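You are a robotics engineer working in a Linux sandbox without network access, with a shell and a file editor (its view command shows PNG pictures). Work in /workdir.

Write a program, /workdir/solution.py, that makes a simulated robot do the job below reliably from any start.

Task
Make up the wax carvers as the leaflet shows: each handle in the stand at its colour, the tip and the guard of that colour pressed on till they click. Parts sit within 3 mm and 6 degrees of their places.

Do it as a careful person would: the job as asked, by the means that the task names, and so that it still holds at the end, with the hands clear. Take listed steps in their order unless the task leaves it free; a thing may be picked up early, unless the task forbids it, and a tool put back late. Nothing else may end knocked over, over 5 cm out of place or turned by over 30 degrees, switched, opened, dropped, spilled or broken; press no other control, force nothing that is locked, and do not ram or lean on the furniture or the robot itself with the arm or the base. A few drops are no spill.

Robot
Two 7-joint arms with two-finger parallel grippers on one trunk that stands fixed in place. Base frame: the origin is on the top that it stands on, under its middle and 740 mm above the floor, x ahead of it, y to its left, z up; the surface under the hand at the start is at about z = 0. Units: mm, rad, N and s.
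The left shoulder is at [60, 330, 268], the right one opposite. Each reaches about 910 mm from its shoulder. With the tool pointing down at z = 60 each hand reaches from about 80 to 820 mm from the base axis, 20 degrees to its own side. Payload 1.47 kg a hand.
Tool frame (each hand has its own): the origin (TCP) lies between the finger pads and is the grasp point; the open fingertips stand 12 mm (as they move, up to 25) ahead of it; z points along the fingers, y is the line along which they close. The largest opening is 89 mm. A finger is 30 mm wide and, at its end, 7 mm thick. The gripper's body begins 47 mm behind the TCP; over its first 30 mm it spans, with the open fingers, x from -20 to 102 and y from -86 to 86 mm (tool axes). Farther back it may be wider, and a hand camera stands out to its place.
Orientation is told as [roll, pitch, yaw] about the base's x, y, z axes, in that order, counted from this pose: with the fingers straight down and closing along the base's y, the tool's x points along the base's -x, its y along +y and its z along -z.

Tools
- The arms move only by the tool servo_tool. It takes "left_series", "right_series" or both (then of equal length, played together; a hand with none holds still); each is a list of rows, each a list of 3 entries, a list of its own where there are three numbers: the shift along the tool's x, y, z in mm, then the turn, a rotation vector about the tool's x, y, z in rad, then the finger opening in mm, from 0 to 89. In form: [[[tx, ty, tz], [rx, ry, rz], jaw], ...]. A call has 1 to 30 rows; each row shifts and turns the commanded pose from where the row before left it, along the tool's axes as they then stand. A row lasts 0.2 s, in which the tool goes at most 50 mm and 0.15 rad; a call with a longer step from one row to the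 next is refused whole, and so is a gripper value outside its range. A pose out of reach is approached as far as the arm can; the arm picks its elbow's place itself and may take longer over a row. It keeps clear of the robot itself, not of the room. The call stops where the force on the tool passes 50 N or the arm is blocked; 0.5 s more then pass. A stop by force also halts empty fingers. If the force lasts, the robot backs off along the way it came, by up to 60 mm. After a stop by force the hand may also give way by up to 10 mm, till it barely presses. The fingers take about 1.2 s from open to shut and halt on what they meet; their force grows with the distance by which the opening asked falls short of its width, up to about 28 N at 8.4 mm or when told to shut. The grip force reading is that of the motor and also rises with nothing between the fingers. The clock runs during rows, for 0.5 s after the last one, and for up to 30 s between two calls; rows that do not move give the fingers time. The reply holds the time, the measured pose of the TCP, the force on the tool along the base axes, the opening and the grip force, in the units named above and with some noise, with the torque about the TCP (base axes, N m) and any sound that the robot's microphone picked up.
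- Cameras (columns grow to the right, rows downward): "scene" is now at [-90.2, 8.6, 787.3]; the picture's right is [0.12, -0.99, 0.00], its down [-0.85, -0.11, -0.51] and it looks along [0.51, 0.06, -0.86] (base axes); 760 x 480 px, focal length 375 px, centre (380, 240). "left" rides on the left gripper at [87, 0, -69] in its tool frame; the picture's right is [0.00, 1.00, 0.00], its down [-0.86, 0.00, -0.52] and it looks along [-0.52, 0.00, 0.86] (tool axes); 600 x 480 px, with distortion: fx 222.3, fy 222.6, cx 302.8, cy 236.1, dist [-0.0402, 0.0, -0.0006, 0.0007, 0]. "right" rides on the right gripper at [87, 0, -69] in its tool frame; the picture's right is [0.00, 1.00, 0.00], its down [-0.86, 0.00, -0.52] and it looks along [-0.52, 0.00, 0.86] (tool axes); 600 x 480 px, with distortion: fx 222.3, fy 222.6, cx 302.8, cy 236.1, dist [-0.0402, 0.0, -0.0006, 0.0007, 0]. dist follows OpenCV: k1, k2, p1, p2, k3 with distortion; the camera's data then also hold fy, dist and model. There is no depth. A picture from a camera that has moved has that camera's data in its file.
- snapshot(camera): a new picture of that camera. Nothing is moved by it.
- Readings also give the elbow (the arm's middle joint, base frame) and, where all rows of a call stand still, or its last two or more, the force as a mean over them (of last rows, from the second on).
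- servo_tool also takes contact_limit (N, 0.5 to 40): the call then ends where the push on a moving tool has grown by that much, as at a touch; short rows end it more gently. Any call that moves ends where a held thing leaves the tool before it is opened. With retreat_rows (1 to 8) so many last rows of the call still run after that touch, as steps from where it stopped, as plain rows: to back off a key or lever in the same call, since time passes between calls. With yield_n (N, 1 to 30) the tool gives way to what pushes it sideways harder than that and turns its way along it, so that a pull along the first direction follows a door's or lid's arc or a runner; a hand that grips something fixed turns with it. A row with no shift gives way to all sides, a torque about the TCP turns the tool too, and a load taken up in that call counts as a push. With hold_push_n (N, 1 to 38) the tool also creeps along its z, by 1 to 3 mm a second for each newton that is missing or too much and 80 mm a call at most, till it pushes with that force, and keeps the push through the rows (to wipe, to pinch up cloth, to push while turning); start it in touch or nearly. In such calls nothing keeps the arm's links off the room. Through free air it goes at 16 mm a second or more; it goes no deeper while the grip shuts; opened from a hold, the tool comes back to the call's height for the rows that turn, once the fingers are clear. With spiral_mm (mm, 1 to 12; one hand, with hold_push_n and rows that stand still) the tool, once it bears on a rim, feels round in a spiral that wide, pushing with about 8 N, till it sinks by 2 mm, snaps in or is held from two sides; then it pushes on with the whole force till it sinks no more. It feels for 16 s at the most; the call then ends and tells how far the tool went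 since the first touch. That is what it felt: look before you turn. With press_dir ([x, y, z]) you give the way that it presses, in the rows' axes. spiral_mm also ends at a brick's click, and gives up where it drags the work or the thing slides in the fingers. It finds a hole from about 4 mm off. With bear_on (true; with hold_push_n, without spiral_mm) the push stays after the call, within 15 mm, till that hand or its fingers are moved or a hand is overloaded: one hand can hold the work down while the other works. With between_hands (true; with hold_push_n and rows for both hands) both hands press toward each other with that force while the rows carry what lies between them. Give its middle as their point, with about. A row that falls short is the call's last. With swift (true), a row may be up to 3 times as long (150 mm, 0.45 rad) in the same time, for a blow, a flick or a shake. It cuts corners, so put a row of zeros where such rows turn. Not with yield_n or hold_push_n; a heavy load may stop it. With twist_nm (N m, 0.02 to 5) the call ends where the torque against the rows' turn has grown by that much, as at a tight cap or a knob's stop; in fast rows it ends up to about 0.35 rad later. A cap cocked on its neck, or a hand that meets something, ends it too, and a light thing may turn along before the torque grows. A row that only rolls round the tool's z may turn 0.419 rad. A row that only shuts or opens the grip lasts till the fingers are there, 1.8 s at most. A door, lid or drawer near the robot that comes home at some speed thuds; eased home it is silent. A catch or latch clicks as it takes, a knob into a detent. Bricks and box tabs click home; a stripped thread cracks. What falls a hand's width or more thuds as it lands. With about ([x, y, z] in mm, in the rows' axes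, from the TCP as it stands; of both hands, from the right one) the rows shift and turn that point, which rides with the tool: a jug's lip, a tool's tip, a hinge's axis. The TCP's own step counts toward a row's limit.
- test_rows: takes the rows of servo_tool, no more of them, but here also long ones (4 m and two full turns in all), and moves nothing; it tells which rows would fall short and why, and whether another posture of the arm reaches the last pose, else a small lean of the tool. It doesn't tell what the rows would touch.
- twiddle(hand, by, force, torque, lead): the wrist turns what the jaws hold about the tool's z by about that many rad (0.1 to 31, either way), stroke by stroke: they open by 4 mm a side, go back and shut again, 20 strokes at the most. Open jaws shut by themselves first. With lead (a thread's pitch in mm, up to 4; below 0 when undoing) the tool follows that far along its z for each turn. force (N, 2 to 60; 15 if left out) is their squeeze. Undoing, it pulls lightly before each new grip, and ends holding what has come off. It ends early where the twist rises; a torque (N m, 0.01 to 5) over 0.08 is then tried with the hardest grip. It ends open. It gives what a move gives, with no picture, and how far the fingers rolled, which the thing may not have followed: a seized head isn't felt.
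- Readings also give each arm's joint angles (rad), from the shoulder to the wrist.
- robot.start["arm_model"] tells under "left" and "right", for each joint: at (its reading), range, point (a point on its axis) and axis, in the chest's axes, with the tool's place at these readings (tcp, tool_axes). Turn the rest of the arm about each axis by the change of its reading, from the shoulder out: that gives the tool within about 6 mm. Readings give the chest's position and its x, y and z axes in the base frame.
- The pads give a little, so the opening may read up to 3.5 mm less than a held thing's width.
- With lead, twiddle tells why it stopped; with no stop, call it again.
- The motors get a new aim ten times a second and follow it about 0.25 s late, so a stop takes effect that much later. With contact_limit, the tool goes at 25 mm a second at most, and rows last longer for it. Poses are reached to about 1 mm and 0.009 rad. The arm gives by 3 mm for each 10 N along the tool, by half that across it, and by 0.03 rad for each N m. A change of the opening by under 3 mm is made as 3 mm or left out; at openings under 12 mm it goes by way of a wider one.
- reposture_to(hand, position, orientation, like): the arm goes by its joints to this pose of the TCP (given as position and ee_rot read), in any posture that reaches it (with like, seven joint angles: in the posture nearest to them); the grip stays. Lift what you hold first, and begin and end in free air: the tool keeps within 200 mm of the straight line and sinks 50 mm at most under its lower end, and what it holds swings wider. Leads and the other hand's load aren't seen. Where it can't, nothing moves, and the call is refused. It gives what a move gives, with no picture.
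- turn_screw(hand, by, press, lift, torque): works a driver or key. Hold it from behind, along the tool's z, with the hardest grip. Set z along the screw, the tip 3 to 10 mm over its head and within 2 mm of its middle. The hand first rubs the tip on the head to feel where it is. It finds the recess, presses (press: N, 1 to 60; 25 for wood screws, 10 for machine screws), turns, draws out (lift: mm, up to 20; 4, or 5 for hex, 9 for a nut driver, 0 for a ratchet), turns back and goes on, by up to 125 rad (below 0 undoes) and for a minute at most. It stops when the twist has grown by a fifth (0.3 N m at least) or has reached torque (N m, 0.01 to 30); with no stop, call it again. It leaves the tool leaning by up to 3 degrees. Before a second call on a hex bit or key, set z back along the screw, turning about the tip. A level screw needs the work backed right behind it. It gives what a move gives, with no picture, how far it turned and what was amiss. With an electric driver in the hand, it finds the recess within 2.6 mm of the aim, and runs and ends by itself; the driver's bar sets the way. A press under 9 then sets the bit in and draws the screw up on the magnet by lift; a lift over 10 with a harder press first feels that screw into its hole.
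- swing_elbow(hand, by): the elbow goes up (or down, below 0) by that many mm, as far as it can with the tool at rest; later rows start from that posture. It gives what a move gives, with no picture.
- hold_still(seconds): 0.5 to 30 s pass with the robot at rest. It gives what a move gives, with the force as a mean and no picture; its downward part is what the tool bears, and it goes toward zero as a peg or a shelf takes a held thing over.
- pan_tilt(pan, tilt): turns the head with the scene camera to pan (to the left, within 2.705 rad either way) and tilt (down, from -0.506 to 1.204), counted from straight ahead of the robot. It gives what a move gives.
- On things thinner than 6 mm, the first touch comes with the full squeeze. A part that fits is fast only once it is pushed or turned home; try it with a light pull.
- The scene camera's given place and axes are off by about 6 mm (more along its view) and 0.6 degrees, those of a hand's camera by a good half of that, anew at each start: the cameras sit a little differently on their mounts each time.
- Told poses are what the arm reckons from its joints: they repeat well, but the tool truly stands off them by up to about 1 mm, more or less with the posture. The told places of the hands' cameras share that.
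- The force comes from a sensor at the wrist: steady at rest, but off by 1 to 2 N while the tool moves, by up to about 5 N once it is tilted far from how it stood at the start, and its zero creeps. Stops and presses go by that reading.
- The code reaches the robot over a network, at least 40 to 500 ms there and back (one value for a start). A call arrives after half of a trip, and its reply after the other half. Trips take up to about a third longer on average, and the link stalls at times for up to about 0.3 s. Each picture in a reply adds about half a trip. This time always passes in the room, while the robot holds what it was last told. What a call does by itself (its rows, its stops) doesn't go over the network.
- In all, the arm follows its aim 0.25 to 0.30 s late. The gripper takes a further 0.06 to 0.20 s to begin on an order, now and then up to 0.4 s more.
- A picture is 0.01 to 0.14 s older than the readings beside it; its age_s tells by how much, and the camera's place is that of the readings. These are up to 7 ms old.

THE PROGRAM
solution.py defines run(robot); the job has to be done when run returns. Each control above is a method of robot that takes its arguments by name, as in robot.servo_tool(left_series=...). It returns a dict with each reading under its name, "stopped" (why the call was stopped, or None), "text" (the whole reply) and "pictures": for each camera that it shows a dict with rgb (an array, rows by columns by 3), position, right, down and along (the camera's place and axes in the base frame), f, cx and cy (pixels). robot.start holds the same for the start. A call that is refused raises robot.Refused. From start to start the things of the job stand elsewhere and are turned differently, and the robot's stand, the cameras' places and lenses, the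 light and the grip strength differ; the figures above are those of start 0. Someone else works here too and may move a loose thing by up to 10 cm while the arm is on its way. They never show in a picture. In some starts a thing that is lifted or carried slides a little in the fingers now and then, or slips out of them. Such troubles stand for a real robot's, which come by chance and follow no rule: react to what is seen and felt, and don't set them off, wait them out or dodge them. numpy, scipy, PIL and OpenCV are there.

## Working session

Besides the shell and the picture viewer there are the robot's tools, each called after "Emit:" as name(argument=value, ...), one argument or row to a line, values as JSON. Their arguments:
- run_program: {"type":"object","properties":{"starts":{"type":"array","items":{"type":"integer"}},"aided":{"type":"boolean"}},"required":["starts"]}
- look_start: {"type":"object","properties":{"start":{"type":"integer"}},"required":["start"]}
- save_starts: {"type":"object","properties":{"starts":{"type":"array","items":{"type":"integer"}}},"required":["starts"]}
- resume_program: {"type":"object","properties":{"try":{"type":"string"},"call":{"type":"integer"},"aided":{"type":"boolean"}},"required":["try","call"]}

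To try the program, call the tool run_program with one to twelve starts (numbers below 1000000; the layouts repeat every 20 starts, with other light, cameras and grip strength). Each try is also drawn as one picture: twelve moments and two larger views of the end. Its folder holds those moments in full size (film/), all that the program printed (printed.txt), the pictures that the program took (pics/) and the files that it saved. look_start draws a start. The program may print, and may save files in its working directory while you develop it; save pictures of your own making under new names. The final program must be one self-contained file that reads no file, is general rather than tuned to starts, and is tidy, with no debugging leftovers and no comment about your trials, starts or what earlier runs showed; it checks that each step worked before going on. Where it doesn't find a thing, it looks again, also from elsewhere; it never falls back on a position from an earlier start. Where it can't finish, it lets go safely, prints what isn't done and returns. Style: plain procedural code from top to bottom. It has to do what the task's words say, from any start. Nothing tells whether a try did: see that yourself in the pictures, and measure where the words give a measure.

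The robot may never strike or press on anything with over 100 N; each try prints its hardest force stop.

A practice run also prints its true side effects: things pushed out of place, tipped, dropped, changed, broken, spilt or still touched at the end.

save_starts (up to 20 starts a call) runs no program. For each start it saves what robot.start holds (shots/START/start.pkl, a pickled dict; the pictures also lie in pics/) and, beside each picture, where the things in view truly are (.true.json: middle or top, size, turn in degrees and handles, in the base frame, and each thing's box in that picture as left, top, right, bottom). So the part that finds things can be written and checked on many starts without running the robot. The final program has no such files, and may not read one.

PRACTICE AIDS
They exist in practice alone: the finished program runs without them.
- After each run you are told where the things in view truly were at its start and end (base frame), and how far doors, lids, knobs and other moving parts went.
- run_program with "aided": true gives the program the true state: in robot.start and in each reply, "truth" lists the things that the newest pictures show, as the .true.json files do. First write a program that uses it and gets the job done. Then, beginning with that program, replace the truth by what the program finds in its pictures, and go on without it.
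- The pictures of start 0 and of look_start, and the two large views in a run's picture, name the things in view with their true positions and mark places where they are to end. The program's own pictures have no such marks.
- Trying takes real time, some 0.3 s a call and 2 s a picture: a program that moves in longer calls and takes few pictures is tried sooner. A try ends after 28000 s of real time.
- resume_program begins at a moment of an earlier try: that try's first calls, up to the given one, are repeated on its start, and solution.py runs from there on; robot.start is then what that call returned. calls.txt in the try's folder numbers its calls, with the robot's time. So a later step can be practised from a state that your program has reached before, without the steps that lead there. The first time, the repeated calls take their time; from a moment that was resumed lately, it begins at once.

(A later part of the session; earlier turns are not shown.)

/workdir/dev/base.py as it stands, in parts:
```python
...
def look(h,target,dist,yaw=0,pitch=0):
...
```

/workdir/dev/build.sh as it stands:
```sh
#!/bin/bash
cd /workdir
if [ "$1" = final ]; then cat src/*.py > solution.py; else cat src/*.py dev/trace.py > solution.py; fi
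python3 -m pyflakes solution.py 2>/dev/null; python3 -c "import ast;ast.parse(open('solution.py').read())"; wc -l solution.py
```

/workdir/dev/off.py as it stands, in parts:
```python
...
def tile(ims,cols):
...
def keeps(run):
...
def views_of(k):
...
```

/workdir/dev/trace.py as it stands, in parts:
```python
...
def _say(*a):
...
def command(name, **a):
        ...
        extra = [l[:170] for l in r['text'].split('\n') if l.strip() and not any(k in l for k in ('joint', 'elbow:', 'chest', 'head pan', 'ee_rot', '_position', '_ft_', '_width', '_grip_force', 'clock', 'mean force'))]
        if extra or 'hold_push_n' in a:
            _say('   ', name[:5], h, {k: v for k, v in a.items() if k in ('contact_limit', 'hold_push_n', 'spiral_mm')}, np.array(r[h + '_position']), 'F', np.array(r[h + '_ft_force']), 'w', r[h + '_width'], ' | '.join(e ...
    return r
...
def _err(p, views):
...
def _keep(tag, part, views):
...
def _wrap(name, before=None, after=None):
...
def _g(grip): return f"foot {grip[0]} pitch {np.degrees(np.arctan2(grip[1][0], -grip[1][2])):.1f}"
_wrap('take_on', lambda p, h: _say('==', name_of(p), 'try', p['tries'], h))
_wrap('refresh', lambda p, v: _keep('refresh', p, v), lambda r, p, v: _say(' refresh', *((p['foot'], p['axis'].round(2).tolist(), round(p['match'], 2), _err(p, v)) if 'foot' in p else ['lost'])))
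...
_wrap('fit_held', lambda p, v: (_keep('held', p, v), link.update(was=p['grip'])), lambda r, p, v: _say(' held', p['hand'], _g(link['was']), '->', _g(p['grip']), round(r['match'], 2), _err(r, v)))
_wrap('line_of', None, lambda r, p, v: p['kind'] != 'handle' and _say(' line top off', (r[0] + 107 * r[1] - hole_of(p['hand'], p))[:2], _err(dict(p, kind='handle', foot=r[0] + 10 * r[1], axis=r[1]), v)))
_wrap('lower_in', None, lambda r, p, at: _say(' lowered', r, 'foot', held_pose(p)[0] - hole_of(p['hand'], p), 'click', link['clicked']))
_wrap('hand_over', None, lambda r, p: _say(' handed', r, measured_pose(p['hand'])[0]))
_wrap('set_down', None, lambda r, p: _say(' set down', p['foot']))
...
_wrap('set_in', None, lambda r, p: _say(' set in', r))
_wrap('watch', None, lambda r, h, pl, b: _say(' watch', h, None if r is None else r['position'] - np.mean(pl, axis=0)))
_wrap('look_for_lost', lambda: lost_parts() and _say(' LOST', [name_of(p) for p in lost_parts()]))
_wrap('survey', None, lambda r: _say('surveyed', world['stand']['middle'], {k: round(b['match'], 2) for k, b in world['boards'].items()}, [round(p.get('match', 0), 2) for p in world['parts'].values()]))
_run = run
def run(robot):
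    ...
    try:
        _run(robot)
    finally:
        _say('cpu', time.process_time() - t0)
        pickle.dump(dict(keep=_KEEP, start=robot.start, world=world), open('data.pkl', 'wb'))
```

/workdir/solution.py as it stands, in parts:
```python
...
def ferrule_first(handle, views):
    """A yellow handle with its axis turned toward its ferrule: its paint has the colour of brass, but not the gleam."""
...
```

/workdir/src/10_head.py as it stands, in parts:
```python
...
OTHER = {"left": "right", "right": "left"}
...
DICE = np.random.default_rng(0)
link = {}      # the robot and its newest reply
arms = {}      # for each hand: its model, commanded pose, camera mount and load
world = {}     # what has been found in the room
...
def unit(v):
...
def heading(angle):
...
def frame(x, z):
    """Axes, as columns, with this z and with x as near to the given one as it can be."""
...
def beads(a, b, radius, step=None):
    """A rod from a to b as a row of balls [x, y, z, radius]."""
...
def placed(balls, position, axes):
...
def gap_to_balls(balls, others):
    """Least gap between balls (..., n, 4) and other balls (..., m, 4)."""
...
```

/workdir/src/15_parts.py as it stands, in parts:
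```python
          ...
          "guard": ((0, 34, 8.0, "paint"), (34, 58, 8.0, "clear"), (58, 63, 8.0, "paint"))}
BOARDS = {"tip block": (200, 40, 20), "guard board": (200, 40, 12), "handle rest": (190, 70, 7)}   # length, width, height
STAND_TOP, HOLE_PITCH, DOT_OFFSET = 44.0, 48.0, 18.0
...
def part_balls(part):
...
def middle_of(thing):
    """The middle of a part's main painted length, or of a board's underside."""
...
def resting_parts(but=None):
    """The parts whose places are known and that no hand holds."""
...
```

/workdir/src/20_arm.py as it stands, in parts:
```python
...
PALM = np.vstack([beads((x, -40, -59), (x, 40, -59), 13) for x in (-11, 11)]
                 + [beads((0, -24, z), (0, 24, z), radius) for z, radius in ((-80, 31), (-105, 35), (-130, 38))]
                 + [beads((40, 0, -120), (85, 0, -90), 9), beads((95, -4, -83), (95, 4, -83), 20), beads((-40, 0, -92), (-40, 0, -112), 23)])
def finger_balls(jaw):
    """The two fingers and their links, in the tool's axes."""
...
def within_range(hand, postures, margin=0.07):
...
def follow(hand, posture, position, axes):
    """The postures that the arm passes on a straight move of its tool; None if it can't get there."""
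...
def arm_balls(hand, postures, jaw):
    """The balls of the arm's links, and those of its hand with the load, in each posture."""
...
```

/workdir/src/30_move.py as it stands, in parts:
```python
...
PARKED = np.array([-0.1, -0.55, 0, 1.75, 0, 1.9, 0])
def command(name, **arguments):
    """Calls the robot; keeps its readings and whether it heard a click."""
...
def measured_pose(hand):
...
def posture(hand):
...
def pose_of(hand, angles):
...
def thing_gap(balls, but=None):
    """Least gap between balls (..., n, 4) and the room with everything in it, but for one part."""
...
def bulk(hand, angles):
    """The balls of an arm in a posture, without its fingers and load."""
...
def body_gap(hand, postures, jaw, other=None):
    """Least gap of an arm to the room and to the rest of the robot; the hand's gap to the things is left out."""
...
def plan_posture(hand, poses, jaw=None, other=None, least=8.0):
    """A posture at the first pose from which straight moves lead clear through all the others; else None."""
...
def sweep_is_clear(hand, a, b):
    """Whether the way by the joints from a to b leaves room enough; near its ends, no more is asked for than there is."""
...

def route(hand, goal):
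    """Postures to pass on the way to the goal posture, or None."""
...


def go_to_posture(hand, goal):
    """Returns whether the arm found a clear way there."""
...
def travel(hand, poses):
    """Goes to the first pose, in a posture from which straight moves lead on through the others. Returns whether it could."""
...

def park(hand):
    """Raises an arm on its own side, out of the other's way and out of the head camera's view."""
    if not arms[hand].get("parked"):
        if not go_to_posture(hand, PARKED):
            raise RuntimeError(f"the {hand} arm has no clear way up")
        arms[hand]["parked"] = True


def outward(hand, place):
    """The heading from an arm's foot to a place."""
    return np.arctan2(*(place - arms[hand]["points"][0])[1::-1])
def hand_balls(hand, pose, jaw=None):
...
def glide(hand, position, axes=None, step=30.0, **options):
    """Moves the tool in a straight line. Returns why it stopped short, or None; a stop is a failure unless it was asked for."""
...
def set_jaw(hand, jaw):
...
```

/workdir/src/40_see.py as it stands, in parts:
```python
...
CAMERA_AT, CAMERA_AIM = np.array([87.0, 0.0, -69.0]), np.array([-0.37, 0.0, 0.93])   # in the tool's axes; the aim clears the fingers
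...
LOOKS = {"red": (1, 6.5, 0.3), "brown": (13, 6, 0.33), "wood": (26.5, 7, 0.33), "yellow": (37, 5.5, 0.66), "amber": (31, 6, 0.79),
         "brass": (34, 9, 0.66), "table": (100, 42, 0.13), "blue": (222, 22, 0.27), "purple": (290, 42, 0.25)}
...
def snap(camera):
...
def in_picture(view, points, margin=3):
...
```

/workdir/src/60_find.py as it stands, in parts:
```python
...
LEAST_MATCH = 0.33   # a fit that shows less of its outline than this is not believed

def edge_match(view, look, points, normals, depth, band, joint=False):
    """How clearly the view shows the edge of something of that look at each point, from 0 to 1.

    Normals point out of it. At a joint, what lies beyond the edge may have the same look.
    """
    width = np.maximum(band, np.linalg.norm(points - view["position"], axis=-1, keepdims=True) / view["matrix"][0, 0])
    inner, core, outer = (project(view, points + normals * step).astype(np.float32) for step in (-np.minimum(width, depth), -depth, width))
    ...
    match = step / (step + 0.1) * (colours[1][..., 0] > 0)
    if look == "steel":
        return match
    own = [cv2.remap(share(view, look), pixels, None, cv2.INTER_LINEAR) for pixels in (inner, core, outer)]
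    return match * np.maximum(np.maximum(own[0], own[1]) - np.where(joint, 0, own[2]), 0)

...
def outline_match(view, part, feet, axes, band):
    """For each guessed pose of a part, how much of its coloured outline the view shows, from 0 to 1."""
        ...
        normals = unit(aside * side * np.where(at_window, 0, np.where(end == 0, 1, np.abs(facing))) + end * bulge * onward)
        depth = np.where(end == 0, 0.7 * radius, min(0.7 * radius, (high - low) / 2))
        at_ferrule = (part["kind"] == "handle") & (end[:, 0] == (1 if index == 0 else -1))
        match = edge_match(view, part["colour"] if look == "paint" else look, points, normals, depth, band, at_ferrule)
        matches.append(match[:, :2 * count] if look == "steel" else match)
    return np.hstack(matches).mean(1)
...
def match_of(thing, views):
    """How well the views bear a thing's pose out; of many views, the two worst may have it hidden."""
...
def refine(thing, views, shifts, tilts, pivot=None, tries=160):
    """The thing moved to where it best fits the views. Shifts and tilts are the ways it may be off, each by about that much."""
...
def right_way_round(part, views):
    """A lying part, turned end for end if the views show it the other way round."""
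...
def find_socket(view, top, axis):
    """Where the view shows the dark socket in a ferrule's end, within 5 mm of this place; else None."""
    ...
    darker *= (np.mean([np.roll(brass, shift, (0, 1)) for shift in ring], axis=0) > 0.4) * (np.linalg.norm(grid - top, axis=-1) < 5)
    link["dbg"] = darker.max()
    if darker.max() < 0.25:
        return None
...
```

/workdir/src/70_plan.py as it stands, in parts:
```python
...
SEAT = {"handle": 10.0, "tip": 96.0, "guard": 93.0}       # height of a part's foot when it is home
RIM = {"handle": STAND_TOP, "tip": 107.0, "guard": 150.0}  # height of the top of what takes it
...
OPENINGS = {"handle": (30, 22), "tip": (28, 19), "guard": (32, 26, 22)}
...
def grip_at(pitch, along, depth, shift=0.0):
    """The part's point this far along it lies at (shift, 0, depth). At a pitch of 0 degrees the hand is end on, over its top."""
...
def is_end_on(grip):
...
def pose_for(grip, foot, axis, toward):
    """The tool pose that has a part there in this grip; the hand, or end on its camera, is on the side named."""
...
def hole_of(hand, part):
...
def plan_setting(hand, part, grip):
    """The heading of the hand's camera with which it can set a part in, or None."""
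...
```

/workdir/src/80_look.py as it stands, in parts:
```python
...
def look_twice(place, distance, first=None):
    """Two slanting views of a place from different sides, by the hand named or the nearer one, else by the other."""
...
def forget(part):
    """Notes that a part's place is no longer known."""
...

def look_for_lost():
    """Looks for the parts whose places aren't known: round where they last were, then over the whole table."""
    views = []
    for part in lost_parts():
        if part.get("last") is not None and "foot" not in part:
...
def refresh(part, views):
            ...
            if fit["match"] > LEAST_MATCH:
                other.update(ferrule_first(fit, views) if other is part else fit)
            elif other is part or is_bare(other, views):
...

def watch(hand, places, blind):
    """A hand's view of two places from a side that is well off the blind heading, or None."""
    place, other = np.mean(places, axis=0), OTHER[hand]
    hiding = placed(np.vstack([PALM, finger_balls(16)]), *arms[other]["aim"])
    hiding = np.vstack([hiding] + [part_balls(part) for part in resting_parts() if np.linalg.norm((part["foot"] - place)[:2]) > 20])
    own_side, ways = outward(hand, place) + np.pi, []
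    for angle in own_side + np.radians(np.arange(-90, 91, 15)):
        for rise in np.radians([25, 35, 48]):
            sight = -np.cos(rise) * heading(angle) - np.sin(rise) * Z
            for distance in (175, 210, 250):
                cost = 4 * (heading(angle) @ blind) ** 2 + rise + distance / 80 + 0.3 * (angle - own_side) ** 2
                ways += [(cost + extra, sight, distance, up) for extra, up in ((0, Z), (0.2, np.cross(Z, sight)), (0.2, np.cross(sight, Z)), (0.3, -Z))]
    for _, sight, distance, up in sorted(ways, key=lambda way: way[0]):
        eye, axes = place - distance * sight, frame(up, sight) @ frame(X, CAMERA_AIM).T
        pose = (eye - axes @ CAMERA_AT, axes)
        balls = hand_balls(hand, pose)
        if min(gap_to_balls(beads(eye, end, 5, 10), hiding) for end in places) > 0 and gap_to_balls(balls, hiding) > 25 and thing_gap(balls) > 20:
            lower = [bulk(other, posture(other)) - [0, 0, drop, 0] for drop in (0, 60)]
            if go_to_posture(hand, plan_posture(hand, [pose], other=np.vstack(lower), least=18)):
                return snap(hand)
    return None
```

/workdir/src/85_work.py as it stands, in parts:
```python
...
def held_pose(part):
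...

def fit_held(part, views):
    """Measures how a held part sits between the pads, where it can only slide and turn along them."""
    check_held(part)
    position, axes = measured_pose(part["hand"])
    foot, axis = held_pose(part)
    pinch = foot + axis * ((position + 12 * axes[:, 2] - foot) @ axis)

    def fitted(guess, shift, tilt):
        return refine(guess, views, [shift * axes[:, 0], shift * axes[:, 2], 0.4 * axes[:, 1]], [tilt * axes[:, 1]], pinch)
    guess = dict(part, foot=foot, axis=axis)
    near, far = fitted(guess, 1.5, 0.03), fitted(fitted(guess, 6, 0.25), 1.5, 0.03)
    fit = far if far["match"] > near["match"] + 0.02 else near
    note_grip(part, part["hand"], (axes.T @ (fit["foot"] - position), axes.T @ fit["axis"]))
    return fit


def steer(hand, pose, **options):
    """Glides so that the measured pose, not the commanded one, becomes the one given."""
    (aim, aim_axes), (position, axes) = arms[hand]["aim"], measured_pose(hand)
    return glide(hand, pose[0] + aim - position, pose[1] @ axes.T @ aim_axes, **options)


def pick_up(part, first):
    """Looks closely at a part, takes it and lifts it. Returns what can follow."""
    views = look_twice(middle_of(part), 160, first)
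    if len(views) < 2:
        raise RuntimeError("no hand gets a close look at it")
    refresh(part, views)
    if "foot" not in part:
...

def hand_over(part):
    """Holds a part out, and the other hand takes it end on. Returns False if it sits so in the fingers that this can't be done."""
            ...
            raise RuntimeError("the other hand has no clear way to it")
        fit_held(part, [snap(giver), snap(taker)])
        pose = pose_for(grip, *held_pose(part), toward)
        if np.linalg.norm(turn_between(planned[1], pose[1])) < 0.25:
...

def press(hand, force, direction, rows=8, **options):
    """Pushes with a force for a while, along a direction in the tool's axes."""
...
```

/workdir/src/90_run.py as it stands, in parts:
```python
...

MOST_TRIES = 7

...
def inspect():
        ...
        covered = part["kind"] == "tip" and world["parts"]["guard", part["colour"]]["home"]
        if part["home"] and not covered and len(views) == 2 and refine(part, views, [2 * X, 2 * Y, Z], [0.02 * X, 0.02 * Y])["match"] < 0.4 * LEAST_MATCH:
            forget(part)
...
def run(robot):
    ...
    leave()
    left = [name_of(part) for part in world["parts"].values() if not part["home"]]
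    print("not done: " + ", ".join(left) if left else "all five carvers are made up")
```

View /workdir/pics/a.png

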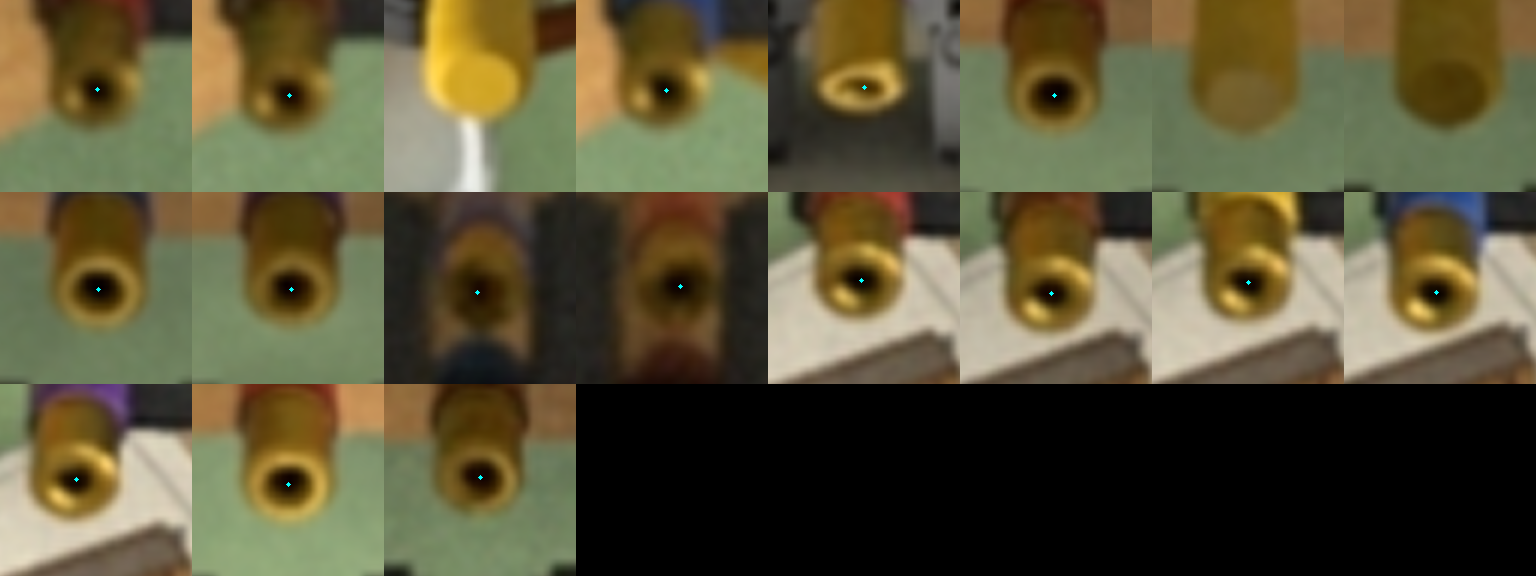

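```bash
cd /workdir; python - <<'EOF'
def sub(path, old, new):
    s=open(path).read(); assert s.count(old)==1,(path,old,s.count(old)); open(path,'w').write(s.replace(old,new))
def between(path, a, b, new):
    s=open(path).read(); i=s.index(a); j=s.index(b,i) if b else len(s); open(path,'w').write(s[:i]+new+s[j:])
sub('src/60_find.py','''    link["dbg"] = darker.max()
    if darker.max() < 0.25:''','''    if darker.max() < 0.17:''')
sub('src/15_parts.py','BOARDS = {','ROUNDING = {"handle": 2.0, "tip": 1.5, "guard": 1.0}   # radius of the edges at the ends of the paint\nBOARDS = {')
sub('src/60_find.py','''    if look == "steel":
        return match
''','''    if look not in LOOKS:
        return match
''')
sub('src/60_find.py','''        depth = np.where(end == 0,''','''        rounded = (end != 0) & ~at_window & (look == "paint")
        points = points - normals * rounded * bulge * ROUNDING[part["kind"]] * (np.abs(facing) + np.sqrt(1 - facing ** 2) - 1)
        depth = np.where(end == 0,''')
sub('src/60_find.py','''        matches.append(match[:, :2 * count] if look == "steel" else match)''','''        matches.append(match[:, np.r_[:2 * count, 2 * count + 1:2 * count + (4 if index == 0 else 1)]] if look == "steel" else match)''')
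between('src/30_move.py','def route(','def go_to_posture','''def waypoints(hand, start, goal):
    """Clear postures that might lead from one posture to another, the likeliest first."""
    raised = [follow(hand, end, pose_of(hand, end)[0] + rise * Z, pose_of(hand, end)[1]) for rise in (50, 120) for end in (start, goal)]
    vias = [passed[-1] for passed in raised if passed is not None] + arms[hand]["trail"][-6:]
    vias += [np.array([swing, lean, 0, bend, 0, np.pi - lean - bend, (start[6] + goal[6]) / 2])
             for swing in ((start[0] + goal[0]) / 2, start[0], goal[0], 0.0) for lean, bend in ((-0.5, 2.0), (-0.7, 2.3), (-0.2, 1.6), (-0.7, 1.6))]
    vias += list(start + DICE.uniform(0, 1, (30, 7)) * (goal - start) + DICE.normal(0, 0.25, (30, 7)))
    vias.sort(key=lambda via: np.linalg.norm(via - start) + np.linalg.norm(via - goal))
    vias += [end + DICE.normal(0, spread, 7) for spread in np.linspace(0.1, 0.5, 90) for end in (start, goal)]
    vias, jaw = np.array(vias), arms[hand]["jaw"]
    return vias[within_range(hand, vias) & (np.minimum(body_gap(hand, vias, jaw), thing_gap(arm_balls(hand, vias, jaw)[1])) > 22)]


def route(hand, goal):
    """Postures to pass on the way to the goal posture, or None. Ways are grown from both ends until they meet."""
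    start = posture(hand)
    if sweep_is_clear(hand, start, goal):
        return [goal]
    trees = [[start]], [[goal]]
    for via in waypoints(hand, start, goal) if sweep_is_clear(hand, goal, goal) else ():
        joined = []
        for tree in trees:
            nearest = tree[:1] + sorted(tree[1:], key=lambda way: 0.3 * len(way) + np.abs(way[-1] - via).max())[:2]
            joined.append(next((way + [via] for way in nearest if sweep_is_clear(hand, way[-1], via)), None))
            if joined[-1]:
                tree.append(joined[-1])
        if all(joined):
            return joined[0][1:] + joined[1][-2::-1]
    return None


''')
between('src/30_move.py','def park(','def outward','''def park(hand):
    """Raises an arm on its own side, out of the other's way and the head camera's view; the other goes first if it bars the way."""
    for each in (hand, OTHER[hand], hand):
        if not arms[hand].get("parked") and not arms[each].get("parked"):
            arms[each]["parked"] = go_to_posture(each, PARKED)
    if not arms[hand]["parked"]:
        raise RuntimeError(f"the {hand} arm has no clear way up")


''')
sub('src/80_look.py','other.update(ferrule_first(fit, views) if other is part else fit)','other.update(right_way_round(fit, views) if other["kind"] == "tip" else fit)')
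between('src/80_look.py','def watch(',None,'''def watch(hand, places, blind):
    """Brings a hand's camera to see two places from a side that is well off the blind heading. Returns whether it could."""
    place, other = np.mean(places, axis=0), OTHER[hand]
    hiding = placed(np.vstack([PALM, finger_balls(16)]), *arms[other]["aim"])
    hiding = np.vstack([hiding] + [part_balls(part) for part in resting_parts() if np.linalg.norm((part["foot"] - place)[:2]) > 20])
    working = np.vstack([bulk(other, posture(other)) + [0, 0, rise, 0] for rise in (0, 35, -50)])
    own_side, ways = outward(hand, place) + np.pi, []
    for angle in own_side + np.radians(np.arange(-90, 91, 15)):
        for rise in np.radians([18, 28, 42]):
            sight = -np.cos(rise) * heading(angle) - np.sin(rise) * Z
            for distance in (175, 210, 250):
                cost = 4 * (heading(angle) @ blind) ** 2 + rise + distance / 80 + 0.3 * (angle - own_side) ** 2
                ways += [(cost + extra, sight, distance, up) for extra, up in ((0, Z), (0.2, np.cross(Z, sight)), (0.2, np.cross(sight, Z)), (0.3, -Z))]
    for _, sight, distance, up in sorted(ways, key=lambda way: way[0])[:250]:
        eye, axes = place - distance * sight, frame(up, sight) @ frame(X, CAMERA_AIM).T
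        pose = (eye - axes @ CAMERA_AT, axes)
        balls = hand_balls(hand, pose)
        if min(gap_to_balls(beads(eye, end, 2, 4), hiding) for end in places) > 0 and gap_to_balls(balls, hiding) > 25 and thing_gap(balls) > 20:
            if go_to_posture(hand, plan_posture(hand, [pose], other=working, least=18)):
                return True
    return False


def is_seen(part, views):
    """Whether a part is seen where it should stand. Its outline counts as well, for the light off the stand changes its colour."""
    fit = refine(dict(part, colour="any"), views, [1.5 * X, 1.5 * Y, Z], [0.01 * X, 0.01 * Y], tries=64)
    return max(match_of(fit, [view]) + match_of(dict(fit, colour=part["colour"]), [view]) for view in views) > 0.4
''')
between('src/85_work.py','def fit_held(','def steer(','''def fit_held(part, views):
    """Measures how a held part sits between the pads, where it can only slide and turn along them."""
    check_held(part)
    position, axes = measured_pose(part["hand"])
    foot, axis = held_pose(part)
    pinch = foot + axis * ((position + 12 * axes[:, 2] - foot) @ axis)

    def fitted(guess, shift, tilt):
        return refine(guess, views, [shift * axes[:, 0], shift * axes[:, 2], 0.4 * axes[:, 1]], [tilt * axes[:, 1]], pinch)
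    guess = dict(part, foot=foot, axis=axis)
    fits = [fitted(guess, 1.5, 0.03)] + [fitted(fitted(guess, 5, tilt), 1.5, 0.03) for tilt in (0.03, 0.3)[:len(views)]]
    fit = max(fits, key=lambda fit: fit["match"] - 0.003 * np.linalg.norm(fit["foot"] - foot))
    note_grip(part, part["hand"], (axes.T @ (fit["foot"] - position), axes.T @ fit["axis"]))
    return fit


def sits_as_noted(part, view):
    """Whether the holding hand's own picture shows that a part hasn't slid along its length."""
    check_held(part)
    foot, axis = held_pose(part)
    slides, asides = (values.reshape(-1, 1) for values in np.meshgrid(np.arange(-14, 8.1, 0.5), [-0.5, 0, 0.5]))
    feet = foot + slides * axis + asides * measured_pose(part["hand"])[1][:, 1]
    matches = sum(outline_match(view, dict(part, colour=colour), feet, np.tile(axis, (len(feet), 1)), 1.2) for colour in (part["colour"], "any"))
    link["dbg"] = (slides[matches.argmax(), 0], asides[matches.argmax(), 0], matches.max(), matches[np.abs(slides[:, 0]) < 1.6].max())
    return matches[np.abs(slides[:, 0]) < 1.6].max() > max(0.3, matches.max() - 0.015)


''')
sub('src/85_work.py','''        fit_held(part, [snap(giver), snap(taker)])
''','''        views = [snap(giver), snap(taker)]
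        fit_held(part, views)
        if is_reversed(part, views):
            note_grip(part, giver, (part["grip"][0] + 97 * part["grip"][1], -part["grip"][1]))
            continue
''')
sub('src/85_work.py','def hand_over(','''def is_reversed(part, views):
    """Whether a held yellow handle has its socket, which tells its ends apart for sure, at the end taken for its foot."""
    if (part["kind"], part["colour"]) != ("handle", "yellow"):
        return False
    foot, axis = held_pose(part)
    seen = [[find_socket(view, end, axis) is not None for view in views if unit(view["position"] - end) @ facing > 0.3 and in_picture(view, end, 20)]
            for end, facing in ((foot, -axis), (foot + 97 * axis, axis))]
    return not any(seen[1]) and (any(seen[0]) or len(seen[1]) > 0)


def hand_over(''')
between('src/85_work.py','def press(',None,'''def upright_at(part, place, z, toward):
    """The tool's pose that has a held part upright over a place, with its foot at z."""
    return pose_for(part["grip"], place * [1, 1, 0] + z * Z, Z, toward)


def foot_height(part):
    return held_pose(part)[0][2]


def lower_in(part, toward):
    """Lowers a handle into its hole or a guard over its tip, feeling round where it meets an edge. Returns whether it got in."""
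    hand, kind, hole = part["hand"], part["kind"], hole_of(part["hand"], part)
    inside = SEAT[kind] + (6 if kind == "handle" else 8)
    steer(hand, upright_at(part, hole, RIM[kind] + 7, toward), step=8)
    if not steer(hand, upright_at(part, hole, RIM[kind] - 5, toward), step=1.5, contact_limit=5):
        steer(hand, upright_at(part, hole, SEAT[kind] + 3, toward), step=3, contact_limit=6)
    if foot_height(part) > inside:
        check_held(part)
        command("servo_tool", **{hand + "_series": [[[0, 0, 0], [0, 0, 0], 0.0]] * 5}, hold_push_n=10, press_dir=(-part["grip"][1]).tolist(), spiral_mm=5)
        arms[hand]["aim"] = measured_pose(hand)
    check_held(part)
    return SEAT[kind] - 7 < foot_height(part) < inside


def tap_in(tip, toward):
    """Tries a tip's foot at and round the place where its socket is seen; sliding would drag the handle along. Returns whether it got in."""
    hand, top = tip["hand"], hole_of(tip["hand"], tip) + RIM["tip"] * Z
    for along, aside in ((0, 0), (1.1, 0), (-1.1, 0), (0.5, 0.9), (-0.5, -0.9), (2.2, 0), (-2.2, 0), (-0.5, 0.9), (0.5, -0.9)):
        steer(hand, upright_at(tip, top, RIM["tip"] + 20, toward), step=8)
        socket = find_socket(snap(hand), top, Z)
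        place = (top if socket is None else socket) + along * toward + aside * np.cross(Z, toward)
        steer(hand, upright_at(tip, place, RIM["tip"] + 4, toward), step=6)
        touched = steer(hand, upright_at(tip, place, SEAT["tip"] - 4, toward), step=1, contact_limit=7)
        check_held(tip)
        if touched and RIM["tip"] - 6 < foot_height(tip) < RIM["tip"] - 1.8:
            steer(hand, upright_at(tip, place, SEAT["tip"], toward), step=1, contact_limit=14)
        if link["clicked"] or not touched or foot_height(tip) < RIM["tip"] - 6:
            return link["clicked"] or bool(touched)
    return False


def press_home(hand):
    """Pushes down a little further each time until a click is heard, the push is at its limit or the part only slides."""
    start, rest = arms[hand]["aim"], link["reply"][hand + "_ft_force"][2]
    for depth in np.arange(2.5, 15.1, 1.25):
        push = link["reply"][hand + "_ft_force"][2] - rest
        if link["clicked"] or push > 36 or depth > 0.35 * push + 8:
            break
        glide(hand, start[0] - depth * Z)


def press_tip_again(tip, toward):
    """After a push without a click: takes a new grip and pushes again, if the tip is in its socket. Returns whether it is."""
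    hand, top = tip["hand"], hole_of(tip["hand"], tip) + RIM["tip"] * Z
    position, axes = measured_pose(hand)
    steer(hand, raised((position, axes), 22), step=6)
    if find_socket(snap(hand), top, Z) is not None:
        return False
    steer(hand, (position, axes), step=2, contact_limit=8)
    for _ in range(2):
        if not link["clicked"]:
            set_jaw(hand, OPENINGS["tip"][1])
            steer(hand, upright_at(tip, top, SEAT["tip"] + 3, toward))
            set_jaw(hand, 0)
            press_home(hand)
    return True


def press_on_top(hand, guard, toward):
    """Presses a guard home with the tips of the shut fingers, for it slides between the pads under a hard push."""
    top = hole_of(hand, guard) + (SEAT["guard"] + 63) * Z
    set_jaw(hand, 0)
    for pitch in (0, 12, -12, 25, -25):
        pose = pose_for(grip_at(pitch, 0, 25, 11.5 * np.sign(pitch)), top, Z, toward)
        if not link["clicked"] and travel(hand, [raised(pose, 30), pose]):
            steer(hand, raised(pose, -4), step=2, contact_limit=5)
            press_home(hand)
            steer(hand, raised(pose, 40), step=15)
            return


def set_in(part):
    """Brings a part that is held end on over its place, sets it in and lets go. Returns False if its grip doesn't allow that."""
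    hand, watcher, kind = part["hand"], OTHER[part["hand"]], part["kind"]
    toward = plan_setting(hand, part, part["grip"])
    if toward is None:
        return False
    hole, above = hole_of(hand, part), RIM[kind] + 22
    poses = [upright_at(part, hole, z, toward) for z in (above, SEAT[kind])]
    if not travel(hand, poses):
        park(watcher)
        if not travel(hand, poses):
            raise RuntimeError("there is no clear way to the stand")
    link["clicked"], watching = False, False
    for attempt in range(4):
        if attempt or not sits_as_noted(part, snap(hand)):
            watching = watching or watch(watcher, [hole + above * Z], toward)
            fit_held(part, [snap(each) for each in (hand, watcher)[:1 + watching]])
        if not is_end_on(part["grip"]) or plan_posture(hand, [upright_at(part, hole, z, toward) for z in (above, SEAT[kind])]) is None:
            return False
        steer(hand, upright_at(part, hole, above, toward), step=10)
        if tap_in(part, toward) if kind == "tip" else lower_in(part, toward):
            if kind != "handle":
                press_home(hand)
            if kind != "tip" or link["clicked"] or press_tip_again(part, toward):
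                break
        glide(hand, measured_pose(hand)[0] + (above - foot_height(part)) * Z, step=10)
    else:
        raise RuntimeError("it doesn't go in")
    note_release(part)
    part.update(foot=hole + SEAT[kind] * Z, axis=Z)
    set_jaw(hand, OPENINGS[kind][0])
    glide(hand, arms[hand]["aim"][0] + 65 * Z, step=15)
    if not link["clicked"]:
        check_seat(hand, part, toward)
    part["home"] = True
    if watching:
        park(hand)
    return True


def check_seat(hand, part, toward):
    """Looks whether a part that has given no click stands in its place; a guard that does is pressed on further."""
    view = snap(hand)
    if not (part["kind"] == "handle" and find_socket(view, part["foot"] + 97 * Z, Z) is not None):
        if not is_seen(part, [view] + look_twice(middle_of(part), 200, hand)):
            forget(part)
            raise RuntimeError("it isn't to be seen in its place")
    for _ in range(2 * (part["kind"] == "guard")):
        press_on_top(hand, part, toward)
    part["silent"] = part["kind"] != "handle" and not link["clicked"]
''')
sub('src/90_run.py','''        look_for_lost()
    plans''','''        look_for_lost()
        for part in waiting:
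            part["tries"] += "foot" not in part
    plans''')
sub('src/90_run.py','''len(views) == 2 and refine(part, views, [2 * X, 2 * Y, Z], [0.02 * X, 0.02 * Y])["match"] < 0.4 * LEAST_MATCH:''','''len(views) == 2 and not is_seen(part, views):''')
sub('src/90_run.py','''    left = [name_of(part) for part in world["parts"].values() if not part["home"]]''','''    left = [name_of(part) + " (in place, but it gave no click)" * part["home"] for part in world["parts"].values() if not part["home"] or part.get("silent")]''')
EOF
cat > dev/v2.py <<'EOF'
exec(open('/workdir/dev/off.py').read())
for run in ('016_start0','016_start2'):
    K=keeps(run); seen=set()
    for k in K:
        p=k['part']
        if k['tag']=='held' and is_end_on(p['grip']) and (p['kind'],p['colour']) not in seen or round(k['clock']) in (1812,1166,1083):
            seen.add((p['kind'],p['colour'])); link['reply']=k['reply']; v=views_of(k)[0]
            out=[]
            for sl in (0,3,-3,8):
                q=dict(p,grip=(p['grip'][0]+sl*p['grip'][1],p['grip'][1])); out.append((bool(sits_as_noted(q,v)),np.array(link['dbg']).round(2).tolist()))
            print(run[4:],round(k['clock']),p['kind'],p['colour'],out[0],[(o[0],o[1][0]) for o in out[1:]])
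EOF
python dev/v2.py
```

```text
start0 135 handle red (True, [-0.5, 0.0, 1.05, 1.05]) [(False, -3.5), (False, 2.5), (False, -8.5)]
start0 195 handle brown (True, [-0.5, -0.5, 1.09, 1.09]) [(False, -3.5), (False, 2.5), (False, -8.5)]
start0 275 handle yellow (False, [4.5, 0.5, 0.94, 0.81]) [(True, 1.5), (False, 7.5), (False, -3.5)]
start0 338 handle blue (True, [0.0, 0.0, 1.0, 1.0]) [(False, -3.0), (True, 3.0), (False, -8.0)]
start0 391 handle purple (True, [-1.0, 0.0, 1.23, 1.23]) [(False, -4.0), (False, 2.0), (False, -9.0)]
start0 444 tip red (True, [-0.5, 0.0, 1.17, 1.17]) [(False, -3.5), (False, 2.5), (False, -8.5)]
start0 556 tip yellow (True, [-0.5, 0.0, 1.2, 1.2]) [(False, -3.5), (False, 2.5), (False, -8.5)]
start0 941 tip blue (True, [0.0, 0.0, 1.15, 1.15]) [(False, -3.0), (False, 3.0), (False, -8.0)]
start0 1015 tip purple (True, [0.5, 0.0, 1.16, 1.16]) [(False, -2.5), (False, 3.5), (False, -7.5)]
start0 1083 tip blue (True, [-2.5, 0.5, 1.08, 1.07]) [(False, -5.5), (True, 0.5), (False, -10.5)]
start0 1166 tip red (True, [3.0, -0.5, 1.04, 1.03]) [(True, 0.0), (False, 6.0), (False, -5.0)]
start0 1644 guard purple (True, [1.0, -0.5, 1.11, 1.11]) [(False, -2.0), (False, 4.0), (False, -7.0)]
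start0 1754 guard red (True, [-0.5, 0.5, 1.14, 1.14]) [(False, -3.5), (False, 2.5), (False, -8.5)]
start0 1812 guard purple (False, [-12.0, 0.0, 1.17, 0.71]) [(False, -14.0), (False, -9.0), (False, -13.0)]
start2 128 handle red (False, [2.5, 0.0, 1.08, 0.99]) [(True, -0.5), (False, 5.5), (False, -5.5)]
start2 185 handle brown (True, [0.5, 0.5, 1.03, 1.03]) [(True, -2.5), (False, 3.5), (False, -7.5)]
start2 244 handle yellow (True, [0.5, 0.0, 1.1, 1.1]) [(False, -2.5), (False, 3.5), (False, -7.5)]
start2 303 handle blue (True, [4.0, 0.0, 1.03, 1.02]) [(True, 1.0), (False, 7.0), (False, -4.0)]
start2 362 handle purple (True, [1.0, 0.0, 1.04, 1.04]) [(False, -2.0), (False, 4.0), (False, -7.0)]
start2 411 tip red (True, [-1.0, 0.0, 1.35, 1.35]) [(False, -4.0), (True, 2.0), (False, -9.0)]
start2 470 tip brown (True, [-0.5, 0.0, 1.16, 1.16]) [(False, -3.5), (False, 2.5), (False, -8.5)]
start2 597 tip purple (True, [0.5, 0.0, 1.18, 1.18]) [(False, -2.5), (False, 3.5), (False, -7.5)]
start2 650 tip blue (True, [2.5, 0.0, 1.15, 1.13]) [(True, -0.5), (False, 5.5), (False, -5.5)]
start2 712 guard blue (True, [-0.5, -0.5, 1.26, 1.26]) [(False, -3.5), (False, 2.5), (False, -8.5)]
start2 789 guard purple (True, [1.0, -0.5, 1.12, 1.12]) [(True, -2.0), (False, 4.0), (False, -7.0)]
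start2 876 guard red (True, [0.5, -0.5, 1.24, 1.24]) [(False, -2.5), (False, 3.5), (False, -7.5)]
start2 1052 guard brown (True, [1.5, 0.0, 1.12, 1.12]) [(True, -1.5), (False, 4.5), (False, -6.5)]
```

```bash
cd /workdir; cat > dev/ed.py <<'EOF'
def sub(path, old, new):
    path='/workdir/'+path; s=open(path).read(); assert s.count(old)==1,(path,old,s.count(old)); open(path,'w').write(s.replace(old,new))
def between(path, a, b, new):
    path='/workdir/'+path; s=open(path).read(); i=s.index(a); j=s.index(b,i) if b else len(s); open(path,'w').write(s[:i]+new+s[j:])
EOF
python - <<'EOF'
exec(open('/workdir/dev/ed.py').read())
sub('src/60_find.py','def edge_match(view, look, points, normals, depth, band, joint=False):','def edge_match(view, look, points, normals, depth, band, joint=False, trust=0.0):')
sub('src/60_find.py','''At a joint, what lies beyond the edge may have the same look.
''','''At a joint, what lies beyond the edge may have the same look.
    Trust is the share that an edge of any colour gets, for shade and the light off the stand change colours.
''')
sub('src/60_find.py','    if look not in LOOKS:\n','    if look == "steel":\n')
sub('src/60_find.py','return match * np.maximum(np.maximum(own[0], own[1]) - np.where(joint, 0, own[2]), 0)','return match * (trust + (1 - trust) * np.maximum(np.maximum(own[0], own[1]) - np.where(joint, 0, own[2]), 0))')
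sub('src/60_find.py','points, normals, depth, band, at_ferrule)','points, normals, depth, band, at_ferrule, part.get("trust", 0.0))')
between('src/80_look.py','    fit = refine(dict(part, colour="any")',None,'''    fit = refine(dict(part, trust=0.5), views, [1.5 * X, 1.5 * Y, Z], [0.01 * X, 0.01 * Y], tries=64)
    link["dbg"] = [match_of(fit, [view]) for view in views]
    return max(match_of(fit, [view]) for view in views) > 0.24
''')
sub('src/80_look.py',''' Its outline counts as well, for the light off the stand changes its colour.''','')
sub('src/85_work.py','    guess = dict(part, foot=foot, axis=axis)\n','    guess = dict(part, foot=foot, axis=axis, trust=0.5)\n')
between('src/85_work.py','def sits_as_noted','def steer(','''def follow_slide(part, view):
    """Measures in the holding hand's own picture how far a part has slid along its length. Returns whether that explains the picture."""
    check_held(part)
    foot, axis = held_pose(part)
    slides, asides = (values.reshape(-1, 1) for values in np.meshgrid(np.arange(-20, 8.1, 0.5), [-0.5, 0, 0.5]))
    feet = foot + slides * axis + asides * measured_pose(part["hand"])[1][:, 1]
    matches = outline_match(view, dict(part, trust=0.5), feet, np.tile(axis, (len(feet), 1)), 1.2)
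    slide = slides[np.argmax(matches - 0.004 * np.minimum(np.abs(slides[:, 0]), 4)), 0]
    link["dbg"] = (slide, matches.max())
    note_grip(part, part["hand"], (part["grip"][0] + slide * part["grip"][1], part["grip"][1]))
    return matches.max() > 0.42 and slide < 4


''')
sub('src/85_work.py','not sits_as_noted(part, snap(hand))','not follow_slide(part, snap(hand))')
between('dev/trace.py',"_wrap('line_of'","_wrap('hand_over'",'''_wrap('follow_slide', lambda p, v: _keep('slide', p, [v]), lambda r, p, v: _say(' slide', p['hand'], r, np.array(link['dbg']).round(2).tolist(), _g(p['grip']), _err(dict(p, foot=held_pose(p)[0], axis=held_pose(p)[1]), [v])))
_wrap('is_seen', lambda p, v: _keep('seen', p, v), lambda r, p, v: _say(' seen', name_of(p), r, np.array(link['dbg'], float).round(2).tolist()))
_wrap('find_socket', None, lambda r, v, t, a: _say(' socket', None if r is None else r - t))
for _n in ('lower_in', 'tap_in'):
    _wrap(_n, None, lambda r, p, t: _say(' lowered', r, 'foot', held_pose(p)[0] - hole_of(p['hand'], p), 'click', link['clicked']))
_wrap('press_home', lambda h: link.update(pushes=[]), lambda r, h: _say(' pressed', link['clicked'], link.pop('pushes')))
_wrap('press_tip_again', None, lambda r, *a: _say(' tip again', r, link['clicked']))
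''')
sub('dev/trace.py',"_wrap('watch', None, lambda r, h, pl, b: _say(' watch', h, None if r is None else r['position'] - np.mean(pl, axis=0)))","_wrap('watch', None, lambda r, h, pl, b: _say(' watch', h, r, measured_pose(h)[0] - np.mean(pl, axis=0)))")
sub('dev/trace.py',"        if extra or 'hold_push_n' in a:\n","        extra = [l.split('; the commanded')[0].replace('the force on the tool changed by as much as was asked', 'contact') for l in extra]\n        if 'pushes' in link: link['pushes'].append((round(r[h + '_position'][2], 1), round(r[h + '_ft_force'][2])))\n        if extra and extra != ['heard: snap'] or 'hold_push_n' in a:\n")
sub('dev/trace.py',"[round(p.get('match', 0), 2) for p in world['parts'].values()]","[round(float(p.get('match', 0)), 2) for p in world['parts'].values()]")
sub('dev/trace.py',"round(b['match'], 2)","round(float(b['match']), 2)")
sub('dev/trace.py',"        _run(robot)\n","        _run(robot)\n    except Exception:\n        _say(traceback.format_exc()); raise\n")
sub('dev/trace.py',"_wrap('take_on', lambda p, h: _say('==', name_of(p), 'try', p['tries'], h))","def _take(p, h):\n    _say('==', name_of(p), 'try', p['tries'], h)\n    if link['reply']['clock'] > 1700: raise ValueError('too long')\n_wrap('take_on', _take)")
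EOF
sed -i 's/MOST_TRIES = 7/MOST_TRIES = 5/' src/90_run.py; dev/build.sh; python -m pyflakes solution.py 2>&1 | head
```

```text
1803 solution.py
python3.13: No module named pyflakes
```

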